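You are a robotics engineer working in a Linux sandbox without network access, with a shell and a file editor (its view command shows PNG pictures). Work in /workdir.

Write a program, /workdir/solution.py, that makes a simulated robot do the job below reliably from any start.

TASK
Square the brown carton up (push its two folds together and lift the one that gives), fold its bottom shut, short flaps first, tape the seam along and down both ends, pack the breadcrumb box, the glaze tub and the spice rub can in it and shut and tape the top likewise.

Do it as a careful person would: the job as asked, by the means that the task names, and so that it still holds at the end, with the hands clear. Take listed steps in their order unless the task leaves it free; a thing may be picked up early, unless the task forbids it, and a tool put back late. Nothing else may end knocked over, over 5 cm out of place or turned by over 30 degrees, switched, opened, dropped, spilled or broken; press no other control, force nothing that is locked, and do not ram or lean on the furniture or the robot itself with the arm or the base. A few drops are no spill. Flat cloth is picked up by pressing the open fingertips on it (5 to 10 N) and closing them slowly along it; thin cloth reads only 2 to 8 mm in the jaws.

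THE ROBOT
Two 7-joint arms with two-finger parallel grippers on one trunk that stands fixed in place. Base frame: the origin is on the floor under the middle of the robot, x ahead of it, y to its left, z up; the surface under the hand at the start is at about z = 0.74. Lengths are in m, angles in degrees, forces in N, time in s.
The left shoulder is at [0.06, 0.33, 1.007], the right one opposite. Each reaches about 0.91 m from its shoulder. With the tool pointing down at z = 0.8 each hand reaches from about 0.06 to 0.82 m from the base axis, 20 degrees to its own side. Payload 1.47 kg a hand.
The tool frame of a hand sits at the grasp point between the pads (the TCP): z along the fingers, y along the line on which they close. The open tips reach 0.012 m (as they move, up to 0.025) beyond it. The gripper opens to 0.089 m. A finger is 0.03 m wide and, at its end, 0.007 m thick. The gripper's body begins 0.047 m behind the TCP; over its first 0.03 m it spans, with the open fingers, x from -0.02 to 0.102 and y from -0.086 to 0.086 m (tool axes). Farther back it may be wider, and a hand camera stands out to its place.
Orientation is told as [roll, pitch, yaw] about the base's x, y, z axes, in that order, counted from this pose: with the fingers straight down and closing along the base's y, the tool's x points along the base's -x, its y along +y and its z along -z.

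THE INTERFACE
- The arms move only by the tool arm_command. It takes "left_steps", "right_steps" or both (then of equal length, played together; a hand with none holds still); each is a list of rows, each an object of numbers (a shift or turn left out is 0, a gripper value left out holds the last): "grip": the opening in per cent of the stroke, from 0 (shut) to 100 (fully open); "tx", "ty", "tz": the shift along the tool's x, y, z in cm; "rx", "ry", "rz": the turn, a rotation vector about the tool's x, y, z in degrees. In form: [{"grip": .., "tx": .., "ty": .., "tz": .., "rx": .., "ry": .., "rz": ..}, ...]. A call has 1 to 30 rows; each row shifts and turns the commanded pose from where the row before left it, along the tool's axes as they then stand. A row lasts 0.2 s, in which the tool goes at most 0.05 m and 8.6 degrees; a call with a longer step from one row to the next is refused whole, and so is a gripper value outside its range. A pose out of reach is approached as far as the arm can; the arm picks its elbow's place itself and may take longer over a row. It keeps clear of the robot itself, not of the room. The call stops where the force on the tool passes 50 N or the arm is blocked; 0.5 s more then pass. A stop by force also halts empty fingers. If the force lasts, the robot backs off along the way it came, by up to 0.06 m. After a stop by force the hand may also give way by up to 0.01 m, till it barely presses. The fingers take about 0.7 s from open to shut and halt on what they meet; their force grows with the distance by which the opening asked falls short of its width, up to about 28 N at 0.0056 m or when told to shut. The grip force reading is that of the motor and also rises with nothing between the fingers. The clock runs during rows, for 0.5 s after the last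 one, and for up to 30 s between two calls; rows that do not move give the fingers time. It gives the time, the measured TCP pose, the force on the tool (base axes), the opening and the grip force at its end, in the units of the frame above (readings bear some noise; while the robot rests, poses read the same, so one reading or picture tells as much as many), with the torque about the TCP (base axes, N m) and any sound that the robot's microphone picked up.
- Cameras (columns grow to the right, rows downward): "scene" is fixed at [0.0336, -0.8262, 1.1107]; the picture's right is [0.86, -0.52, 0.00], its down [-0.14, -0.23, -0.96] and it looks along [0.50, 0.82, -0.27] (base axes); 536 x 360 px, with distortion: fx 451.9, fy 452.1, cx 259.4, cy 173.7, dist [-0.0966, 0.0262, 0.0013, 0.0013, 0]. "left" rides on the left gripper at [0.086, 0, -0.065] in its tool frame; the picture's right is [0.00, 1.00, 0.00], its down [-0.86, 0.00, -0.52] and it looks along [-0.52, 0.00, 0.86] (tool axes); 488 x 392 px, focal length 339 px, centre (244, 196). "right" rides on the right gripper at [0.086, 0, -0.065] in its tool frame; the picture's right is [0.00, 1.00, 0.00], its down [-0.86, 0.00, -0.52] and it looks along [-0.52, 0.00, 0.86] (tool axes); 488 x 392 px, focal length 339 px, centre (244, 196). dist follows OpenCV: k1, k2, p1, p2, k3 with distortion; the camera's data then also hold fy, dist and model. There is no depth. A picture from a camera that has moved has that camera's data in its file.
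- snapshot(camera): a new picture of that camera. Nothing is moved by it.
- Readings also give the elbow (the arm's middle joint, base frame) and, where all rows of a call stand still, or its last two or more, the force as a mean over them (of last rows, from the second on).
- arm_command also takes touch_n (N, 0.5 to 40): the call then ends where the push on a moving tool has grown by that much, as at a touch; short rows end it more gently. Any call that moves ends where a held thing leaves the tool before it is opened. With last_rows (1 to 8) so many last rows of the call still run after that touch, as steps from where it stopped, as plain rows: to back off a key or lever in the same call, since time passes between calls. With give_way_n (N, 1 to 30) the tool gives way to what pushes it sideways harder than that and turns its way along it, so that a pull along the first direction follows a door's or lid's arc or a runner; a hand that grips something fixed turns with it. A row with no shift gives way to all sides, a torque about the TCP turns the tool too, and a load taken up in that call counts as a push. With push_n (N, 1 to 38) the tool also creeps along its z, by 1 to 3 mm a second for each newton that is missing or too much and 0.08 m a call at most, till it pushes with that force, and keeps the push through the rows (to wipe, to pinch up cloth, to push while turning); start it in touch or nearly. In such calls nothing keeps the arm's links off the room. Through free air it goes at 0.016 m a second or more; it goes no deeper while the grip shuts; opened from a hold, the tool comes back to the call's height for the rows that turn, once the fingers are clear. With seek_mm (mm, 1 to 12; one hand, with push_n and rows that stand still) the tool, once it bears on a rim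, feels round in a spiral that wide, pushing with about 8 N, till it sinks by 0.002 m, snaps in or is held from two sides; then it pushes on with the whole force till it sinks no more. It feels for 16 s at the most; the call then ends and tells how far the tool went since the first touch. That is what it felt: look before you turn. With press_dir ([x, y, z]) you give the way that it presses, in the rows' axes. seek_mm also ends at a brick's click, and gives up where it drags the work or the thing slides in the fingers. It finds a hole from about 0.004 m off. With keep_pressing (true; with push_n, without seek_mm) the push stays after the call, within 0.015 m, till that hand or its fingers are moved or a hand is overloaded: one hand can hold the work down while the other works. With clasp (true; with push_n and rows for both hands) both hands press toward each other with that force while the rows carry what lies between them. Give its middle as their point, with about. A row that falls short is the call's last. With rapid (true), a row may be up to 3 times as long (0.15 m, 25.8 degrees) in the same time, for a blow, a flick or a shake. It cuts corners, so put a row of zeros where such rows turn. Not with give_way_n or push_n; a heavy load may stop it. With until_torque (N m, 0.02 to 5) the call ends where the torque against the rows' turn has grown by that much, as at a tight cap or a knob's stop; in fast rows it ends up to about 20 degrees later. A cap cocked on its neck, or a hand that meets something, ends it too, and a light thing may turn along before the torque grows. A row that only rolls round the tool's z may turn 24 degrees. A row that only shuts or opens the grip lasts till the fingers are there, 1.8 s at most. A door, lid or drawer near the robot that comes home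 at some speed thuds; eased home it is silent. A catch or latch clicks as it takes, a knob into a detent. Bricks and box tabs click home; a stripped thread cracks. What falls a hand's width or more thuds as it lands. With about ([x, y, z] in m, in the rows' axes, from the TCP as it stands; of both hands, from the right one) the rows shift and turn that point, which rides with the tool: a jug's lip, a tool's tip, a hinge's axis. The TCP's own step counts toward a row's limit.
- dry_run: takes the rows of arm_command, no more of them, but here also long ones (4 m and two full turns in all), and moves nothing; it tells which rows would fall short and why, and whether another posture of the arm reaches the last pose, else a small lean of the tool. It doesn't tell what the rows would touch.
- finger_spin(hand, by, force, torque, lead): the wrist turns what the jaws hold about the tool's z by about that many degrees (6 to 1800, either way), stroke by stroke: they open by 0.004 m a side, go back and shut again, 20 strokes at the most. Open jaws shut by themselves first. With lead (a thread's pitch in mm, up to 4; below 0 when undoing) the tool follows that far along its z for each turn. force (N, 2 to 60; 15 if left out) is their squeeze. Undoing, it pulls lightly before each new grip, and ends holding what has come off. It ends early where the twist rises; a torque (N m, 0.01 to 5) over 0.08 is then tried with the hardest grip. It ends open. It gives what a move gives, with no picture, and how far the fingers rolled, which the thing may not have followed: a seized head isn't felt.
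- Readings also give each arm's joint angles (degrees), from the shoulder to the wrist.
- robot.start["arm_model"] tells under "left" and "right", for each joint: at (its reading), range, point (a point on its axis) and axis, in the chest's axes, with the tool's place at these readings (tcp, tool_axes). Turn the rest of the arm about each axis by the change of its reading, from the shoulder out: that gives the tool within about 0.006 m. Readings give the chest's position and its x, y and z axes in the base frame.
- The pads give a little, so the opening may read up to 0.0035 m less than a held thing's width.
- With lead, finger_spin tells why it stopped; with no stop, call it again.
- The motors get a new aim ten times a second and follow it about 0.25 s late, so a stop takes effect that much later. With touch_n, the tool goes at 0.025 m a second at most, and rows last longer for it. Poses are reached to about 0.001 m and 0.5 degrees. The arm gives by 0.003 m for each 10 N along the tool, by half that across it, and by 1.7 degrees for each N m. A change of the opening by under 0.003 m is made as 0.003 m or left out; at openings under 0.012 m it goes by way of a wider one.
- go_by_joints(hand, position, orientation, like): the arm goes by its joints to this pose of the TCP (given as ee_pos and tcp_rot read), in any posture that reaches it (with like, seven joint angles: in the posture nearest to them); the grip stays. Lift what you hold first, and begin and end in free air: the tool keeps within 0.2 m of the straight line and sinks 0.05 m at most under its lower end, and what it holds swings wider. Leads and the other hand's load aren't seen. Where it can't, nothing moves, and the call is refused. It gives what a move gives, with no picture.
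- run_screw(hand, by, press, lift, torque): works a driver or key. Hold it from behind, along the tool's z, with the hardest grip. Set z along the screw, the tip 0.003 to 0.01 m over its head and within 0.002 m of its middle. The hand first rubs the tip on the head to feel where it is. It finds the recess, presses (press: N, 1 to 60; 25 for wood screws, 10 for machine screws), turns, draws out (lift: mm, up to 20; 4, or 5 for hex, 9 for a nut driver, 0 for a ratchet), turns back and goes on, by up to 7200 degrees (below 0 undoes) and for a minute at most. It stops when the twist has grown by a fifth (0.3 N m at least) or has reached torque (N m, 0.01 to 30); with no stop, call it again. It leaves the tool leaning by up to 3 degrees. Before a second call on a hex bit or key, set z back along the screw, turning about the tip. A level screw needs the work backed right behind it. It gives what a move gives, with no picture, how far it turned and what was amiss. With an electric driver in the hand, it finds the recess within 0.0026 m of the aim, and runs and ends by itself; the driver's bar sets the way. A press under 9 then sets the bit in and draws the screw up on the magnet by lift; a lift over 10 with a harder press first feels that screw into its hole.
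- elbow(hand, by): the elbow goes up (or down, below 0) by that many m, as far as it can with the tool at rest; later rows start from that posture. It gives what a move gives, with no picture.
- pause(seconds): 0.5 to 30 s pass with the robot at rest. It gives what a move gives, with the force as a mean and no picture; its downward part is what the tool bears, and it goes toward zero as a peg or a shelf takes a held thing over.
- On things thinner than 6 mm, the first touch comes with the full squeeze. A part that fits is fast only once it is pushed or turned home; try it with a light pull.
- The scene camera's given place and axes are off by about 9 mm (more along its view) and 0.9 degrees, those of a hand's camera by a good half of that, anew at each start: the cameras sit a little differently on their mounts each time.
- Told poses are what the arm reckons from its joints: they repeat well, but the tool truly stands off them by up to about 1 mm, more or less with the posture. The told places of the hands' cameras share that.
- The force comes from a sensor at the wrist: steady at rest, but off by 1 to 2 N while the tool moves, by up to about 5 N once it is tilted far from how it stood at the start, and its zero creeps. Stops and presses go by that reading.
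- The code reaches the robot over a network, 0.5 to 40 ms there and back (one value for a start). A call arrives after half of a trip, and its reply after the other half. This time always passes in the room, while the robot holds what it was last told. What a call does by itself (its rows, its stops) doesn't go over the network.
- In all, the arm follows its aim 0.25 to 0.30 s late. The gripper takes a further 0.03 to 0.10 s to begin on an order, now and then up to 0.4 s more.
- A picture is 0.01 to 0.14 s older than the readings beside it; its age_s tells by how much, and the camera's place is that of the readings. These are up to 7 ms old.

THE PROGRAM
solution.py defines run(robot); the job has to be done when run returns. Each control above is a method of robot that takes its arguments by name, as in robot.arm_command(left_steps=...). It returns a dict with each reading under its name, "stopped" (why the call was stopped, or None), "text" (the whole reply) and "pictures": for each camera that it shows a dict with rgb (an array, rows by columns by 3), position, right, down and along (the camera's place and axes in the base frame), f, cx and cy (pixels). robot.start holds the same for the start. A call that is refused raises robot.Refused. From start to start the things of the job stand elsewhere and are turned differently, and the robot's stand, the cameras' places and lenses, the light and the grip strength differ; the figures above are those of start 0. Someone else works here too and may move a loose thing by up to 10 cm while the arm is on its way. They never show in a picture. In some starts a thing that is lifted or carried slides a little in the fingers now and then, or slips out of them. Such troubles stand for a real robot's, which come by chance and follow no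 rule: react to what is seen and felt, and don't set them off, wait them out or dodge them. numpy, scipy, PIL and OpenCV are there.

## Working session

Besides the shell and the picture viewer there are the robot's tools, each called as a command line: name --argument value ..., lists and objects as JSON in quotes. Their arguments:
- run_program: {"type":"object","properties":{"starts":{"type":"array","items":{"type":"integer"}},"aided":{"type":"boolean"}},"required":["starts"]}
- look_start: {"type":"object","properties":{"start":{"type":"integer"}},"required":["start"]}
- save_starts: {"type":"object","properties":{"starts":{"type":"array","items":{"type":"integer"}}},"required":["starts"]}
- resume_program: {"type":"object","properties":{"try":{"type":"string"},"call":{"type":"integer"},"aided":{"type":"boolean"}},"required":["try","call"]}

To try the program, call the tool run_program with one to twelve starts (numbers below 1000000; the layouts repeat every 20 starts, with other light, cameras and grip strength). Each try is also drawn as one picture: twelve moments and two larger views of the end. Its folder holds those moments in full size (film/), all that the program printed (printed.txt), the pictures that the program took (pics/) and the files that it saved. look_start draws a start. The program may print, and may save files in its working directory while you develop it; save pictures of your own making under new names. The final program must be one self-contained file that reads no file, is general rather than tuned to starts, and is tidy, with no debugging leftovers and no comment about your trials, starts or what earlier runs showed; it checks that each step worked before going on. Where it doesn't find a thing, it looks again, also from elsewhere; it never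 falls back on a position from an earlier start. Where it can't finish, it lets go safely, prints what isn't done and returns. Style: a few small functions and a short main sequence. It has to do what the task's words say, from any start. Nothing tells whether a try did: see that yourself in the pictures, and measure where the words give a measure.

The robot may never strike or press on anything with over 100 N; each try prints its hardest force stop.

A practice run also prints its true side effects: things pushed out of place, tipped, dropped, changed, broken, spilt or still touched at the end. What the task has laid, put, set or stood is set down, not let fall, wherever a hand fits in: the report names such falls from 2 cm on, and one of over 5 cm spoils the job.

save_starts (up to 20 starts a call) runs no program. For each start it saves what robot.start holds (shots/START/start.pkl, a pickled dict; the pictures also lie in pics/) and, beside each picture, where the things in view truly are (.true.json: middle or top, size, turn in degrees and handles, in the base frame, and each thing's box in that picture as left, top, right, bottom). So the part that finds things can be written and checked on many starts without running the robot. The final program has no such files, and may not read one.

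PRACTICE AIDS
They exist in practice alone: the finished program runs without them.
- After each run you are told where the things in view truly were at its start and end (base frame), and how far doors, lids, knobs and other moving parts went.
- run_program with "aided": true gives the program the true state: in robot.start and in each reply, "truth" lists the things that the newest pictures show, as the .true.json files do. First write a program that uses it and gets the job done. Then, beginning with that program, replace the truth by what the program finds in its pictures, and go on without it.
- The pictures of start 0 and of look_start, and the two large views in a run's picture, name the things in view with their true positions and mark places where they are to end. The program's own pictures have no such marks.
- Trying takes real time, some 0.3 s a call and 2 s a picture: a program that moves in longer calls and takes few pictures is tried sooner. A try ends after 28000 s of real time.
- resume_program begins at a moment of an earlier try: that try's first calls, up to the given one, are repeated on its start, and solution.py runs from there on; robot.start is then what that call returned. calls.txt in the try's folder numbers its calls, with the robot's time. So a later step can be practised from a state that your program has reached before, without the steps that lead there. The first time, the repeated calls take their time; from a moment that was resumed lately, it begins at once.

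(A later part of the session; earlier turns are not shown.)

```bash
cd /workdir; cat src/1_base.py src/2_arms.py
```

```text
"""Squares a flat carton, tapes its bottom, packs three goods in it and tapes its top."""
import itertools
from collections import Counter
from contextlib import contextmanager, suppress
from typing import NamedTuple

import cv2
import numpy as np
from scipy.optimize import least_squares, minimize
from scipy.spatial.transform import Rotation

X, Y, Z = np.eye(3)
HANDS = ("left", "right")
SIDE = {"left": 1, "right": -1}
TOOL_DOWN = np.diag([-1.0, 1.0, -1.0])
TABLE = 0.74
CRUISE = 1.08           # height at which the hands pass over everything
TIP = 0.0244            # reach of the shut fingertips beyond the TCP
FINGER = 0.015          # half the width of a finger
STROKE = 0.089
ATTEMPTS = 5


class Trouble(Exception):
    """A step did not work out."""


# ---------------------------------------------------------------- geometry

def vec(*values):
    return np.array(values, float)


def unit(v):
    return v / np.linalg.norm(v)


def turn(axis, degrees):
    return Rotation.from_rotvec(unit(axis) * degrees, degrees=True).as_matrix()


def toward(a, b, degrees):
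    """The direction a, swung by an angle toward the direction b across it."""
    return a * np.cos(np.radians(degrees)) + b * np.sin(np.radians(degrees))


def frame(z, x):
    """Tool axes with the fingers along z and the camera on the side of x."""
    z = unit(z)
    x = unit(x - z * (x @ z))
    return np.column_stack([x, np.cross(z, x), z])


def ramp(value, start, end):
    return float(np.clip((value - start) / (end - start), 0, 1))


class Pose(NamedTuple):
    p: np.ndarray
    R: np.ndarray

    def moved(self, shift):
        return Pose(self.p + shift, self.R)

    def at_height(self, z):
        return Pose(vec(*self.p[:2], z), self.R)

    def turn_to(self, other):
        return Rotation.from_matrix(self.R.T @ other.R).as_rotvec(degrees=True)

    def blend(self, other, k):
        part = Rotation.from_rotvec(self.turn_to(other) * k, degrees=True).as_matrix()
        return Pose(self.p + (other.p - self.p) * k, self.R @ part)

    def steps_to(self, other, step, degrees=8):
        return max(1, int(np.ceil(max(np.linalg.norm(other.p - self.p) / step,
                                      np.linalg.norm(self.turn_to(other)) / degrees))))

    def line_to(self, other, count):
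        return [self.blend(other, (i + 1) / count) for i in range(count)]


def backed(pose, distance):
    return pose.moved(-distance * pose.R[:, 2])


def tool_at(point, R, offset):
    """The pose that puts a point given in the tool frame at a place."""
    return Pose(point - R @ offset, R)


# ---------------------------------------------------------------- arms

MOST_STRAIN = 30
POLE = vec(-0.11, 0)        # stands on the robot's stand, behind the arms
PARKED = Pose(vec(0.5, 0.28, 1.25), frame(-Z, -Y))      # the left hand, out of the right one's way


class Arm:
    """Kinematics of one arm, used to pick a posture that suits a whole path."""

    def __init__(self, start, hand):
        model, chest = start["arm_model"][hand], np.array(start["chest position"])
        self.side = SIDE[hand]
        self.zero = np.array(model["at"])
        self.low, self.high = np.array(model["range"]).T
        self.points = np.array(model["point"]) + chest
        self.axes = [unit(np.array(axis)) for axis in model["axis"]]
        self.skews = [np.cross(np.eye(3), axis) for axis in self.axes]
        self.tool = Pose(np.array(model["tcp"]) + chest,
                         Rotation.from_matrix(np.array(model["tool_axes"]).T).as_matrix())
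        self.wall = max(0.48, (self.points[3] + 0.1 * self.axes[3])[1] + 0.05)     # the wall on the left is no nearer

    def forward(self, joints):
        """The tool's pose, and a point on each joint's axis with its direction."""
        R, shift, points, axes = np.eye(3), np.zeros(3), [], []
        for axis, point, skew, angle in zip(self.axes, self.points, self.skews, np.radians(joints - self.zero)):
            points.append(R @ point + shift)
            axes.append(R @ axis)
            part = np.eye(3) + np.sin(angle) * skew + (1 - np.cos(angle)) * skew @ skew
            shift, R = shift + R @ (point - part @ point), R @ part
        return Pose(R @ self.tool.p + shift, R @ self.tool.R), np.array(points), np.array(axes)

    def solve(self, goal, joints, stride=0.07):
        """The joints that the arm would settle in at a pose, or None."""
        for _ in range(30):
            pose, points, axes = self.forward(joints)
            error = np.r_[goal.p - pose.p, 0.3 * pose.R @ np.radians(pose.turn_to(goal))]
            if np.linalg.norm(error) < 3e-4:
                return joints
            J = np.vstack([np.cross(axes, pose.p - points).T, 0.3 * axes.T])
            change = J.T @ np.linalg.solve(J @ J.T + 1e-5 * np.eye(6), error)
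            joints = np.clip(joints + np.degrees(change) * min(1, stride / np.abs(change).max()), self.low, self.high)
        return None

    def strain(self, joints):
        """Grows near joint limits, in awkward postures and near the wall, the pole or the other shoulder."""
        _, points, axes = self.forward(joints)
        elbow, housing = points[3], points[3] + 0.1 * axes[3]
        forearm = np.vstack([housing, points[5] + self.side * np.outer((0.15, 0.25, 0.34), axes[4])])
        excess = [*(22 - np.minimum(joints - self.low, self.high - joints)) / 7,
                  (abs(joints[2]) - 55 - abs(joints[1]) / 2) / 18,
                  (35 - joints[3]) / 10, (joints[3] - 155) / (4 if self.side > 0 else 12),
                  (28 - joints[5]) / 8,
                  (1.2 - elbow[2]) / 0.1, (0.27 - self.side * elbow[1]) / 0.06,
                  (housing[1] + 0.085 - self.wall) / 0.009,
                  (0.16 - np.linalg.norm(forearm[:, :2] - POLE, axis=1).min()) / 0.014,
                  (0.225 - np.linalg.norm(points[5:, :2] - points[0, :2] * (1, -1), axis=1).min()) / 0.008]
        return float(np.sum(np.maximum(excess, 0) ** 2))

    def path_strain(self, joints, path, enough):
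        """The most strain on a path from a posture at its start; endless once it is more than enough."""
        poses, worst = path[:1], 0
        for pose in path[1:]:
            if poses[-1].steps_to(pose, 0.02, 6) > 1 or pose is path[-1]:
                poses += poses[-1].line_to(pose, poses[-1].steps_to(pose, 0.05, 12))
        for pose in poses:
            joints = self.solve(pose, joints)
            worst = np.inf if joints is None else max(worst, self.strain(joints))
            if worst > enough:
                return np.inf
        return worst

    def legs(self, start, end):
        """Postures that lead from one to another while the tool stays near the straight line."""
        a, b, middle = (self.forward(joints)[0].p for joints in (start, end, (start + end) / 2))
        count = int(np.sqrt(np.linalg.norm(middle - (a + b) / 2) / 0.05)) + 1
        legs = []
        for k in np.arange(1, count) / count:
            joints = start + (end - start) * k
            for _ in range(6):
                pose, points, axes = self.forward(joints)
                J = np.cross(axes, pose.p - points).T
                joints = joints + 0.7 * np.degrees(np.linalg.pinv(J) @ (a + (b - a) * k - pose.p))
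            legs.append(joints)
        return legs + [end]

    def swing_strain(self, start, end):
        stops = [start] + self.legs(start, end)
        on_way = stops[1:-1] + [(a + b) / 2 for a, b in zip(stops, stops[1:])]
        return max(0, max(map(self.strain, on_way)) - self.strain(start)) / 2 + np.abs(end - start).max() / 400

    def postures(self, path, now):
        """Postures at a path's first pose as (strain, joints), the easiest first."""
        dx, dy, _ = path[0].p - self.points[0]
        heading = -self.side * np.degrees(np.arctan2(dy, dx))
        seeds = [now] + [vec(heading - swivel, 15, swivel, 120, 0, 60, roll)
                         for swivel in (0, 15, 30, -15, 45, -30, 60, -45, 80, -65, 100) for roll in (0, -110, 110)]
        found, least = [], MOST_STRAIN
        for joints in (self.solve(path[0], seed, 0.4) for seed in seeds):
            if joints is not None and all(np.abs(joints - other).max() > 5 for _, other in found):
                strain = self.path_strain(joints, path, least + 2)
                found.append((strain + self.swing_strain(now, joints) if strain < np.inf else strain, joints))
                least = min(least, found[-1][0])
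        return sorted((item for item in found if item[0] < MOST_STRAIN), key=lambda item: item[0])


class Hands:
    """Both hands: keeps the last readings and turns paths of poses into rows."""

    def __init__(self, robot):
        self.robot = robot
        self.arms = {hand: Arm(robot.start, hand) for hand in HANDS}
        self.reading = robot.start
        self.aim = {hand: self.pose(hand) for hand in HANDS}
        self.clear = dict.fromkeys(HANDS, CRUISE)       # the height from which a hand is free to leave
        self.carrying = {}          # the least opening at which a hand still has its load
        self.holding_down = set()
        self.heard = Counter()

    @property
    def free(self):
        return [hand for hand in HANDS if hand not in self.carrying and hand not in self.holding_down]

    def pose(self, hand):
        R = Rotation.from_euler("xyz", self.reading[hand + "_tcp_rot"], degrees=True).as_matrix()
        return Pose(np.array(self.reading[hand + "_ee_pos"]), R @ TOOL_DOWN)

    def force(self, hand):
        return np.array(self.reading[hand + "_wrist_force"])

    def width(self, hand):
        return self.reading[hand + "_grip_width"]

    def joints(self, hand):
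        return np.array(self.reading[hand + "_joint angles"])

    def note(self, reply, aims=()):
        """Takes in a call's reply and checks the loads; gives why the call was stopped."""
        self.reading, stop = reply, reply["stopped"] or ""
        self.heard.update(reply["text"].partition("heard: ")[2].partition("\n")[0].split(", "))
        self.aim.update({hand: self.pose(hand) for hand in HANDS} if stop else aims)
        for hand, least in list(self.carrying.items()):
            if self.width(hand) < least:
                del self.carrying[hand]
                raise Trouble(f"a thing slipped out of the {hand} hand")
        if stop and "as much as was asked" not in stop and "held thing left" not in stop:
            raise Trouble(f"the arm was stopped: {stop}")
        return stop

    def rows(self, hand, poses, grip):
        rows = []
        for a, b in zip([self.aim[hand]] + poses, poses):
            values = np.r_[100 * a.R.T @ (b.p - a.p), a.turn_to(b)]
            rows.append(dict(zip(("tx", "ty", "tz", "rx", "ry", "rz"), map(float, values))))
            if grip is not None:
                rows[-1]["grip"] = float(grip[hand] if isinstance(grip, dict) else grip)
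        return rows

    def sample(self, paths, step):
        """Cuts paths into rows, so that the hands reach their waypoints together."""
        poses = {hand: [self.aim[hand]] for hand in paths}
        for i in range(max(map(len, paths.values()), default=0)):
            goals = {hand: path[min(i, len(path) - 1)] for hand, path in paths.items()}
            count = max(poses[hand][-1].steps_to(goal, step) for hand, goal in goals.items())
            for hand, goal in goals.items():
                poses[hand] += poses[hand][-1].line_to(goal, count)
        return part(poses, 1)

    def move(self, paths, step=0.045, grip=None, **options):
        """Follows {hand: waypoints}; tells whether an asked-for touch ended the move."""
        todo = self.sample(paths, step)
        pushes = {hand: [self.aim[hand]] for hand in self.holding_down - set(paths)}
        while any(todo.values()):
            batch = part(todo, 0, 30)
            steps = {hand + "_steps": self.rows(hand, poses, grip) for hand, poses in batch.items()}
            stop = self.note(self.robot.arm_command(**steps, **options), {hand: batch[hand][-1] for hand in batch})
            if stop:
                self.move(pushes)       # a stop also ends the push of a hand that stands still
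            if "as much as was asked" in stop:
                return True
            if stop:        # fingers that leave a pressed flap count as losing a thing: go on from there
                gaps = [[self.aim[hand].steps_to(pose, 0.001, 0.5) for pose in batch[hand]] for hand in batch]
                todo = self.sample(part(todo, int(np.argmin(np.sum(gaps, axis=0)))), step * 1.05)
            else:
                todo = part(todo, 30)
                self.check_arrival(paths)
        return False

    def check_arrival(self, hands):
        """A row that is out of reach for one hand ends the call for both."""
        if "out of reach" in self.reading["text"]:
            short = max(self.aim[hand].steps_to(self.pose(hand), 0.015, 5) for hand in hands)
            self.aim.update({hand: self.pose(hand) for hand in hands})
            if short > 1:
                raise Trouble("a hand fell short of its aim")

    def wait(self, seconds):
        self.note(self.robot.pause(seconds=seconds))

    def shift(self, hand, by, **options):
        return self.move({hand: [self.aim[hand].moved(by)]}, **options)

    def take(self, hand, least, most):
        """Shuts the fingers and checks that they hold something of the right width."""
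        self.shift(hand, 0, grip=0)
        if not least <= self.width(hand) <= most:
            self.release(hand, 0.025)
            raise Trouble(f"the {hand} hand did not get hold")
        self.carrying[hand] = least

    def release(self, hand, by):
        self.carrying.pop(hand, None)
        self.shift(hand, 0, grip=100 * min(1, (self.width(hand) + by) / STROKE))

    def press(self, hand, direction, newtons, reach, free=None, give=0.0004):
        """Creeps along a direction until the hand pushes that much harder than when free, or its load pries it open."""
        start, free = self.aim[hand].p, self.force(hand) if free is None else free
        pried = self.width(hand) + (0.0006 if hand in self.carrying else STROKE)
        while (missing := newtons - (free - self.force(hand)) @ direction) > 0.5 and self.width(hand) < pried:
            if (self.aim[hand].p - start) @ direction > reach:
                raise Trouble(f"the {hand} hand felt nothing to press on")
            self.shift(hand, direction * np.clip(missing * give, 0.001, 0.002 + 2.5 * give))

    def let_go(self):
        """Sets down what is carried and takes both hands away."""
        for hand in list(self.carrying):
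            self.move({hand: [self.aim[hand].at_height(TABLE + 0.03)]}, touch_n=4)
            self.release(hand, 0.012)
        self.holding_down.clear()
        low = [hand for hand in HANDS if self.aim[hand].p[2] < self.clear[hand] - 0.01]
        with suppress(Trouble):
            self.move({hand: [backed(self.aim[hand], 0.03)] for hand in low}, step=0.015)
        self.withdraw()

    def withdraw(self):
        """Takes the free hands straight up and over to their own sides."""
        paths = {hand: [pose.at_height(max(self.clear[hand], pose.p[2])), aside(hand, pose)]
                 for hand, pose in self.aim.items()
                 if hand in self.free and np.linalg.norm(aside(hand, pose).p - pose.p) > 0.01}
        try:
            self.move(paths)
        except Trouble:     # the way up is barred
            if self.move(part(paths, 1), touch_n=10):
                raise

    def swing(self, hand, path):
        """Goes by the joints to a path's first pose, in the posture that suits the whole path."""
        arm = self.arms[hand]
        for strain, joints in arm.postures(path, self.joints(hand))[:6]:
            try:
                for leg in arm.legs(self.joints(hand), joints):
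                    self.go_by_joints(hand, arm.forward(leg)[0], leg)
            except self.robot.Refused:
                continue
            if arm.path_strain(self.joints(hand), path, strain + 3) < np.inf:       # it may end in another posture
                return
        raise Trouble(f"the {hand} arm has no posture for its next path")

    def go_by_joints(self, hand, pose, joints):
        angles = Rotation.from_matrix(pose.R @ TOOL_DOWN).as_euler("xyz", degrees=True)
        self.reading = self.robot.go_by_joints(hand=hand, position=pose.p.tolist(),
                                               orientation=angles.tolist(), like=joints.tolist())
        if self.note(self.reading, {hand: self.pose(hand)}):
            raise Trouble(f"the {hand} arm was stopped on its way")

    def effort(self, hand, path):
        postures = self.arms[hand].postures(round_trip(hand, path), self.joints(hand))
        return postures[0][0] if postures else np.inf

    def ready(self, paths, grip=None):
        """Brings hands from above to the first poses of their paths."""
        self.withdraw()
        if "left" in set(self.free) - set(paths):
            if max(pose.p[1] for pose in paths["right"]) > self.aim["left"].p[1] - 0.22:
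                self.swing("left", [PARKED])
        trips = {hand: round_trip(hand, path) for hand, path in paths.items()}
        for hand, trip in trips.items():
            self.swing(hand, trip)
            self.clear[hand] = trip[1].p[2]
        self.move(part(trips, 1, 3), grip=grip)


def part(paths, start, stop=None):
    return {hand: path[start:stop] for hand, path in paths.items()}


def aside(hand, pose):
    """A pose at cruising height, with the fingers turned down, that leaves the middle to the other hand."""
    y = np.clip(pose.p[1], 0.03, 0.28) if hand == "left" else min(pose.p[1], -0.33)
    upright = Rotation.align_vectors([-Z], [pose.R[:, 2]])[0].as_matrix()
    return Pose(vec(np.clip(pose.p[0], 0.42, 0.5), y, max(CRUISE, pose.p[2])), upright @ pose.R)


def round_trip(hand, path):
    """A path with the ways to it and from it, at the height of its higher end."""
    entering, leaving = (pose.at_height(max(path[0].p[2], path[-1].p[2])) for pose in (path[0], path[-1]))
    return [aside(hand, entering), entering, *path, leaving, aside(hand, leaving)]
```

```bash
cd /workdir; cat src/5_scene.py src/6_paths.py
```

```text
# ---------------------------------------------------------------- what is on the table

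OUTLOOKS = {"left": [((0.45, 0.12, 1.25), (0.62, -0.05), -80), ((0.42, 0.16, 1.25), (0.46, 0.14), 0),
                     ((0.45, 0.22, 1.2), (0.58, -0.08), 60)],
            "right": [((0.45, -0.26, 1.25), (0.62, -0.15), 80), ((0.42, -0.3, 1.25), (0.46, -0.28), 0),
                      ((0.45, -0.36, 1.2), (0.58, -0.1), -60)]}
FOOTPRINTS = {GUN.name: [(0.04, 0.01, 0.064), (-0.05, -0.017, 0.02), (-0.12, -0.017, 0.02), (0.13, -0.04, 0.03)],
              BOX.name: [(along, 0, 0.03) for along in (-0.024, 0, 0.024)],
              TUB.name: [(0, 0, 0.027)], CAN.name: [(0, 0, 0.026)]}
TABLE_MIDDLE = Place(0.45, 0, 0)
LEAFLET_LEAN = 0.58


class Leaflet(NamedTuple):
    """The leaning sheet of instructions behind the work."""
    line: np.ndarray    # x = a * y + b along its foot
    ends: tuple         # the y of its right and left end

    def foot(self, y):
        return np.polyval(self.line, y)

    def gap(self, point):
        """How far a point lies before it or beside it."""
        x, y, z = point
        return max(self.foot(y) + LEAFLET_LEAN * (z - TABLE) - x, self.ends[0] - y, y - self.ends[1])


def find_leaflet(spots):
    """Fits it to the spots that are seen above the things."""
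    x, y, z = spots[spots[:, 2] > TABLE + 0.07].T
    if len(x) < 20:
        return Leaflet(vec(0, 1), (0, 0))
    foot = x - LEAFLET_LEAN * (z - TABLE)
    line = vec(0, np.median(foot))
    for scale in (0.03, 0.005):
        line = least_squares(lambda line: np.polyval(line, y) - foot, line, loss="cauchy", f_scale=scale).x
    printed = y[np.abs(np.polyval(line, y) - foot) < 0.005]
    return Leaflet(line, (printed.min() - 0.03, printed.max() + 0.04))


def table_end(view):
    """The y of the first sharp fall in brightness toward the left, where the table meets the wall."""
    ys = np.arange(0.44, 0.68, 0.002)
    light = view.sample(tints(view)[2], [[(x, y, TABLE) for x in np.arange(0.36, 0.6, 0.005)] for y in ys])
    fall = np.median(np.log(light[:-5] / light[5:]), axis=1)
    return ys[np.argmax(fall > 0.6 * max(fall.max(), 0.08)) + 4]


class Scene:
    """Where the things were last seen, and the room that they leave."""

    def __init__(self, hands):
        self.hands = hands
        self.mounts = dict.fromkeys(HANDS, np.zeros(6))
        self.shapes = {shape.name: shape for shape in (FLAT, GUN, *GOODS)}
        self.places = {}
        self.leaflet = None
        self.gun_home = None        # where the tape gun was taken from, until it is back there
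        self.taped = set()          # the ends of the carton that have a whole strip

    def view(self, hand):
        return View(hand, self.hands.robot.snapshot(camera=hand)["pictures"][hand], self.mounts[hand])

    def views_from(self, outlooks):
        views = []
        for hand in self.hands.free:
            self.hands.withdraw()
            for eye, target, heading in outlooks.get(hand, ()):
                pose = eye_pose(vec(*eye), vec(*target, TABLE), heading)
                if self.hands.arms[hand].postures([pose, aside(hand, pose)], self.hands.joints(hand)):
                    self.hands.swing(hand, [pose, aside(hand, pose)])
                    views.append(self.view(hand))
        return views

    def survey(self):
        pictures, left = self.hands.robot.start["pictures"], self.hands.arms["left"]
        for hand, y in (("right", -0.28), ("left", 0.18)):
            self.hands.swing(hand, [Pose(vec(0.47, y, 1.13), frame(-Z, -Y))])
        views = [self.view("left")] + [View(hand, pictures[hand], self.mounts[hand]) for hand in HANDS]
        views += self.views_from(OUTLOOKS)
        self.mounts, spots = calibrate(views)
        left.wall = max(left.wall, table_end(views[0]))
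        self.leaflet = find_leaflet(spots)
        for shape in (FLAT, GUN, *GOODS):
            if not self.identify(views, [shape]):
                self.find(shape)

    def identify(self, views, shapes):
        """Notes where the views show a thing and which of some shapes it has; tells whether they show it."""
        name = shapes[0].name
        known = self.places.get(name)
        twins = [self.shapes[other].mark(place) for other, place in self.places.items()     # the tub and the gun's hub
                 if other != name and self.shapes[other].colour == shapes[0].colour]
        fit, shape, place = best_fit(views, shapes, [known] if known else [])
        for candidate in shapes if fit < 0.9 else ():
            for start in guesses(views, candidate, known.heading if known else -90):
                score, _, spot = best_fit(views, [candidate], [start])
                if (score > fit + 0.01 and any(view.covers(spot.point(z=TABLE)) for view in views)
                        and all(np.linalg.norm(candidate.mark(spot) - twin) > 0.05 for twin in twins)):
                    fit, shape, place = score, candidate, spot
        if fit > 0.75:
            self.shapes[name], self.places[name] = shape, place
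        return fit > 0.75

    def find(self, *shapes):
        """Looks at where a thing was, then all over the table; gives the shape that it has."""
        x, y, _ = self.places.get(shapes[0].name, TABLE_MIDDLE)
        eyes = {"left": np.clip(y + 0.2, 0, 0.2), "right": np.clip(y - 0.2, -0.4, -0.2)}
        near = {hand: [((np.clip(x - 0.04, 0.3, 0.62), eyes[hand], 1.26), (x + 0.02, y), 60 * SIDE[hand])]
                for hand in HANDS}
        if not self.identify(self.views_from(near), shapes):
            views = self.views_from(OUTLOOKS)
            one_sided = [[view for view in views if view.hand == hand] for hand in HANDS]       # the carton may hide it
            if not any(self.identify(some, shapes) for some in (views, *one_sided) if some):
                raise Trouble(f"the {shapes[0].name} was not found")
        return self.shapes[shapes[0].name]

    def still_there(self, name, hands, correct=False):
        """Tells whether some hands see a thing at its place, which a good view may correct a little."""
        known = self.places[name]
        fit, shape, place = best_fit([self.view(hand) for hand in hands], [self.shapes[name]], [known])
        if correct and fit > 0.88 and place.distance(known) < 0.012:
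            self.places[name] = Place(*np.mean([place, known], axis=0))
        return fit > 0.5 and np.linalg.norm(shape.mark(place) - shape.mark(known)) < 0.012

    def approach(self, name, plan, height, grip):
        """Lowers hands by feel to the start of the paths planned for a thing's place, looking before and after."""
        earlier = None
        for _ in range(4):
            known = self.places[name]
            confirmed = earlier is not None and earlier.distance(known) < 0.006
            paths = {hand: [path[0].at_height(height)] + path for hand, path in plan(known).items()}
            self.hands.ready(paths, grip)
            if self.still_there(name, paths, correct=True) or confirmed:
                starts = part(plan(self.places[name]), 0, 1)
                self.hands.move(starts, step=0.02, touch_n=5)
                short = max(np.linalg.norm(self.hands.aim[hand].p - start.p) for hand, (start,) in starts.items())
                if short < 0.004 and (self.still_there(name, paths) or confirmed):
                    return self.places[name]
            earlier = known
            self.find(self.shapes[name])
        raise Trouble(f"the hands did not get to the {name}")

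    @contextmanager
    def making(self, wanted):
        """Looks after the work inside, however it ends, whether the carton has taken the shape wanted."""
        before = self.shapes[CARTON]
        try:
            yield
        except Trouble as trouble:
            print(f"Broke off: {trouble}.")
            self.hands.let_go()
        if self.find(wanted, before) is not wanted:
            raise Trouble("the carton has not taken its new shape")

    def room(self, point):
        """The distance from a point on the table to the tape gun or the nearest good."""
        return min(np.linalg.norm(point - self.places[name].point(along, across)) - radius
                   for name, discs in FOOTPRINTS.items() if name in self.places for along, across, radius in discs)

    def roomiest(self, places, wanted):
        """The first of some places at which points (along, across) have the room wanted, else the best."""
        def spare(point, room):
            return min(self.room(point), self.leaflet.foot(point[1]) - point[0], room) - room

        return max(places, key=lambda place: min(spare(place.point(u, v), room) for u, v, room in wanted))

    def spots(self, gap, farthest, heading, best_y=-0.112):
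        """Places at a distance before the leaflet, which keeps them off the table's edge."""
        ys = sorted(np.arange(best_y + 0.05, -0.225, -0.01), key=lambda y: abs(y - best_y + 0.002))
        spots = [(min(farthest, self.leaflet.foot(y) - gap), y) for y in ys]
        return [Place(x, y, heading(x, y)) for x, y in spots]

    def squaring_spot(self):
        wanted = [(u, v, 0.01) for u in (-0.22, -0.18, -0.14, 0.11) for v in (-0.03, 0.03)]
        wanted += [(u, v, 0.02) for u in (-0.11, 0.11) for v in (-0.12, -0.06, 0.06, 0.12)]
        return self.roomiest(self.spots(0.22, 0.52, lambda x, y: -90), wanted)

    def folding_spot(self):
        """Where the carton has a short flap toward each hand and leaves room to pick up the goods."""
        wanted = [(u, v, room) for u, room in ((-0.11, 0.085), (0.11, 0.02)) for v in (-0.08, 0, 0.08)]
        return self.roomiest(self.spots(0.24, 0.47, lambda x, y: -90), wanted)

    def taping_spot(self, leftmost):
        """Where the tape gun fits behind the carton and its handle passes the right shoulder."""
        best_y = np.interp(self.leaflet.foot(-0.06), (0.58, 0.66), (leftmost, -0.112))
        places = self.spots(0.21, 0.495, lambda x, y: -167 - 90 * (x - 0.44) + 100 * (y + 0.11), best_y)
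        return self.roomiest(places, [(0, 0, 0.165)])

# ---------------------------------------------------------------- paths of the hands

LONG_WALL, SHORT_WALL = 0.21, 0.15                  # from crease to crease
ON_FLAPS = TABLE + LONG_HINGE + FLAP - 0.001        # height of the walls' middle, standing on open flaps
ON_BOTTOM = TABLE + LONG_HINGE + CARD / 2           # the same on the shut bottom
GUN_GRIP = vec(-0.036, -0.017, TABLE + 0.029)       # where the handle is held, in the gun's frame
ROLLER = vec(0.177, 0.034, 0)                       # the roller's axis in the frame of the holding tool
ROLLER_RADIUS = 0.012
HUB = vec(0.072, -0.026, -0.03)                     # the middle of the tape roll's face, in the same frame
PADS = vec(0, 0, 0.01)                              # the gun sags about this point


def pinch_poses(place, angle, slope, gap):
    """Shut fingertips on the two folds, with the walls at an angle and the lower long wall sloping."""
    u, steep = place.along, angle - slope
    down = toward(u, -Z, slope)
    diagonal = LONG_WALL * down + SHORT_WALL * toward(u, Z, steep)
    left = place.point(z=TABLE + 0.005 + LONG_WALL * np.sin(np.radians(slope))) - u * (diagonal @ u) / 2
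    out = unit(diagonal) * (gap + 0.001 + 0.001 * ramp(angle, 0, 90))
    tilts = max(min(2 * slope, 30), steep - 48), -np.clip(min(angle - 5, 88 - steep), 0, 15)
    overlaps = 0.0035 + 0.006 * ramp(angle, 35, 75), 0.0035 + 0.004 * ramp(angle, 0, 3)
    return {hand: tool_at(fold, frame(toward(-Z, u, tilt), place.across), vec(0, 0.007 * SIDE[hand], TIP - overlap))
            for hand, fold, tilt, overlap in zip(HANDS, (left - out, left + diagonal + out), tilts, overlaps)}


def squaring_paths(start, end, gap):
    """Opens the flat carton between its folds, bends it past square and lays it on a long wall."""
    def level(angle):
        opposite, beside = SHORT_WALL * toward(Y, X, angle)[:2]
        return (np.degrees(np.arctan2(opposite, LONG_WALL + beside)) - 5) * ramp(angle, 25, 60)

    states = [(angle, level(angle)) for angle in [1, 3, 5, 7, *range(10, 137, 3), 137]]
    turning = np.array([states[-1], (128, 28), (116, 11), (106, 6), (95, 6)])
    states += [tuple(a + (b - a) * k) for a, b in zip(turning, turning[1:]) for k in np.linspace(0.2, 1, 5)]
    poses, peak = [], 0
    for angle, slope in states:
        peak = max(peak, angle)
        share = vec(ramp(peak, 30, 90), ramp(peak, 50, 130), ramp(peak, 50, 120))
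        place = Place(*(start + np.subtract(end, start) * share))
        poses.append(pinch_poses(place, angle, slope, gap - 0.003 * ramp(peak, 30, 10)))
    return by_hand(poses)


def by_hand(poses):
    return {hand: [pose[hand] for pose in poses] for hand in poses[0]}


def tipping(start, end, heights, lift):
    """Poses of the carton's middle while its near end is tipped up and it goes from place to place."""
    motions = []
    for k in np.linspace(0, 1, 16):
        place = Place(*(start + np.subtract(end, start) * vec(k, k, ramp(k, 0.2, 1))))
        z = TABLE + lift + toward(X, Y, 90 * k)[:2] @ (np.array(heights) - TABLE)
        motions.append(Pose(place.point(z=z), turn(Z, place.heading) @ turn(X, -90 * k)))
    return [motions[0].at_height(heights[0])] + motions + [motions[-1].at_height(heights[1])]


def carried(motions, grasp):
    """The poses of a hand that rides with a body, grasp being its pose at the first motion."""
    first = motions[0]
    offset, R = first.R.T @ (grasp.p - first.p), first.R.T @ grasp.R
    return [Pose(motion.p + motion.R @ offset, motion.R @ R) for motion in motions]


def clasp_grasp(place, hand, half_width, z, pitch):
    """Two fingertips against one of the carton's side walls."""
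    inward = place.along * SIDE[hand]
    R = frame(toward(toward(-Z, place.across, pitch), inward, 46), -inward)
    return tool_at(place.point(z=z) - inward * half_width, R, vec(-FINGER, 0, 0.019))


def fold_pose(hinge, inward, angle, radius, lean, face=1):
    """A shut fingertip on a flap's outer (face 1) or inner face (-1), the hand leaning outward."""
    R = frame(toward(-Z, inward, lean), -inward)
    normal = face * toward(-inward, Z, angle)
    tip = hinge + radius * toward(Z, inward, angle) + normal * (0.002 + FINGER * abs(R[:, 0] @ normal))
    return tool_at(tip, R, vec(0, 0, TIP))


def sweep(start, end, step=6):
    return np.linspace(start, end, int(abs(end - start) / step) + 2)


def flap_paths(inward, middle, half, start, stop, lean, face=1):
    """Each hand on one of two facing flaps; inward is the way that the left hand's flap folds."""
    paths = {}
    for hand in HANDS:
        way = inward * SIDE[hand]
        paths[hand] = [fold_pose(middle - way * (half - CARD / 2), way, angle, 0.052, lean, face)
                       for angle in sweep(start, stop)]
    return paths


def long_flap_paths(place, height, start, stop, lean, face=1):
    return flap_paths(place.across, place.point(z=height + LONG_HINGE), HALF_WIDE, start, stop, lean, face)


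def backing_paths(place, height):
    """Each hand's finger comes to rest inside a long wall, by its crease."""
    paths = {}
    for hand in HANDS:
        inward = place.across * SIDE[hand]
        pose = fold_pose(place.point(z=height + LONG_HINGE) - inward * (HALF_WIDE - CARD / 2), inward, 0, -0.003, 0, -1)
        paths[hand] = [pose.moved(inward * 0.01 + Z * 0.017), pose.moved(inward * 0.01), pose]
    return paths


def edge_flap_path(place, height, hand, angles):
    """Folds a long flap by bearing down on its top edge, which keeps the carton from sliding, then on its face."""
    inward, roll = place.across * SIDE[hand], 30 * (hand == "left")
    hinge = place.point(z=height + LONG_HINGE) - inward * (HALF_WIDE - CARD / 2)
    poses = []
    for angle in angles:
        on_face = fold_pose(hinge, inward, angle, 0.052, 38)
        on_edge = tool_at(hinge + FLAP * toward(Z, inward, angle) - Z * 0.002, on_face.R, vec(0, 0, TIP))
        poses.append(Pose(on_edge.blend(on_face, ramp(angle, 20, 66)).p, on_face.R @ turn(Z, roll)))
    return poses


def seam_pose(place, top):
    """Two fingertips on the shut long flaps, one on each side of the seam near its end."""
    return tool_at(place.point(0.075, z=top), frame(toward(-Z, -place.along, 26), place.along), vec(0, 0, 0.02))


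def seam_path(place, top):
    """From the seam up and out of the tape gun's way."""
    pose = seam_pose(place, top)
    return [pose, pose.moved(Z * 0.05), pose.moved(Z * 0.08 - place.across * 0.18)]


def steadying_pose(place, top):
    """Two fingertips on the left long flap, out of the way of the tape gun."""
    R = frame(toward(-Z, place.across, 40), -place.across)
    return tool_at(place.point(-0.02, -0.063, top), R, vec(FINGER, 0, 0.019))


def gun_lift(place):
    """From the grasp, tips the gun up over the foot of its roller: held level it would sag in the fingers."""
    poses, foot = [], ROLLER + vec(0.007, 0.01, GUN_GRIP[2] - TABLE)
    for angle in range(0, 51, 10):
        R = turn(toward(place.along, place.across, 35), angle) @ frame(-Z, place.along)
        drawn_in = X * max(0, place.x - 0.455) * angle / 50
        poses.append(Pose(place.point(*GUN_GRIP[:2], TABLE - (R @ foot)[2]) - drawn_in, R))
    return poses + [poses[-1].at_height(1)]


def shifting_path(stance, stops, camera):
    """Carries a flat gun by its handle just above the table, with the camera toward its nose (1) or away (-1)."""
    poses = [Pose(place.point(-0.05, stance.solids[1][:, 1].mean(), GUN_GRIP[2]), frame(-Z, camera * place.along))
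             for place in stops]
    return [poses[0], *(pose.moved(Z * 0.025) for pose in poses), poses[-1].moved(-Z * 0.005)]


def overturning_path(gun):
    """Lifts a gun that lies with its plate up by the handle's end till it hangs, and lays it down the other way."""
    ahead, grip = -gun.along, gun.point(-0.125, -GUN_GRIP[1], TABLE + 0.032)
    path = [Pose(grip, frame(-Z, ahead))]
    for angle in range(70, -1, -10):
        back, up, _ = 0.275 * toward(X, Y, angle)
        spot = grip + ahead * (0.065 - back + 0.04 * angle / 70) + Z * (up + 0.03 * (angle == 70) - 0.003)
        path.append(Pose(spot, frame(toward(-Z, ahead, 50 * angle / 70), ahead)))
    return [path[0], path[0].at_height(path[1].p[2]), *path[1:]]


def gun_pose(place, along, z, elevation, sag):
    """Holds the gun over the seam with its roller at a spot and the handle raised from the way it goes."""
    R = frame(np.cross(place.along, Z), -toward(place.along, Z, elevation))
    return tool_at(place.point(along, z=z) + R @ (PADS - ROLLER), R @ turn(Y, sag), PADS)


def gun_sag(before, after, tool):
    """How far the gun's nose has sunk in the fingers between two views of the red hub; tool is the first one's."""
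    face = HUB - PADS + np.array([np.outer(np.arange(0.022, 0.047, 0.0005), toward(Y, -X, angle))
                                  for angle in range(-10, 125, 5)])

    def redness(view):
        a, b, _ = tints(view)
        return cv2.GaussianBlur(np.clip(a - b, -0.1, 0.3), (0, 0), 2)

    def look(layer, angle):
        return before.sample(layer, tool.p + (face @ turn(Y, angle) + PADS) @ tool.R.T)

    wanted, layer = look(redness(before), 0), redness(after)
    return min(np.arange(-15, 30, 0.5), key=lambda angle: np.abs(look(layer, angle) - wanted).mean())


def taping_legs(place, top, sag=0):
    """The gun's way as named legs: the roller comes from the right, runs up the far wall, along and down."""
    wall = HALF_LONG + ROLLER_RADIUS
    legs = {"come": [(-wall - 0.014, 0.06, 95), (-wall - 0.014, -0.052, 95)],
            "up": [(-wall, -0.052, 95), (-wall, 0, 95), (-wall, 0.014, 95), (-0.116, 0.022, 95)],
            "half": [(-0.106, 0.012, 95), (-0.03, 0.011, 90)],
            "on": [(-0.03, 0.012, 90), (0.03, 0.01, 75), (0.1, 0.007, 48), (0.113, 0.007, 46), (0.128, 0.008, 45),
                   (0.134, -0.012, 45)],
            "down": [(wall, -0.012, 45), (wall, -0.054, 45), (wall, -0.054, 53)],
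            "leave": [(wall + 0.03, -0.054, 56), (wall + 0.04, 0.07, 58)]}
    poses = {name: [gun_pose(place, along, top + z, elevation, sag) for along, z, elevation in leg]
             for name, leg in legs.items()}
    beside = gun_pose(place, -0.08, max(top + 0.06, 0.93), 80, sag).moved(place.across * 0.2)
    poses["come"].insert(0, beside)
    poses["leave"].append(beside)
    return poses


def packing_path(good, place, heading, goal):
    """From a good's top over the flaps into the carton; the hand is tilted so that it fits in there.

    The headings are those of the hand's camera."""
    poses, start = [], place._replace(heading=heading)
    tips = good.solids[0][:, 2].max() - (0.008 if good is CAN else 0.012)
    for k in np.linspace(0, 1, 8):
        spot = Place(*(start + np.subtract(goal, start) * k))
        R = frame(toward(-Z, spot.along, 14 if good is BOX else -12), spot.along)
        poses.append(tool_at(spot.point(z=tips), R, vec(0, 0, 0.02)))
    high = [pose.moved(Z * 0.2) for pose in poses]
    return [poses[0], *high, poses[-1].moved(-Z * 0.005), high[-1]]
```

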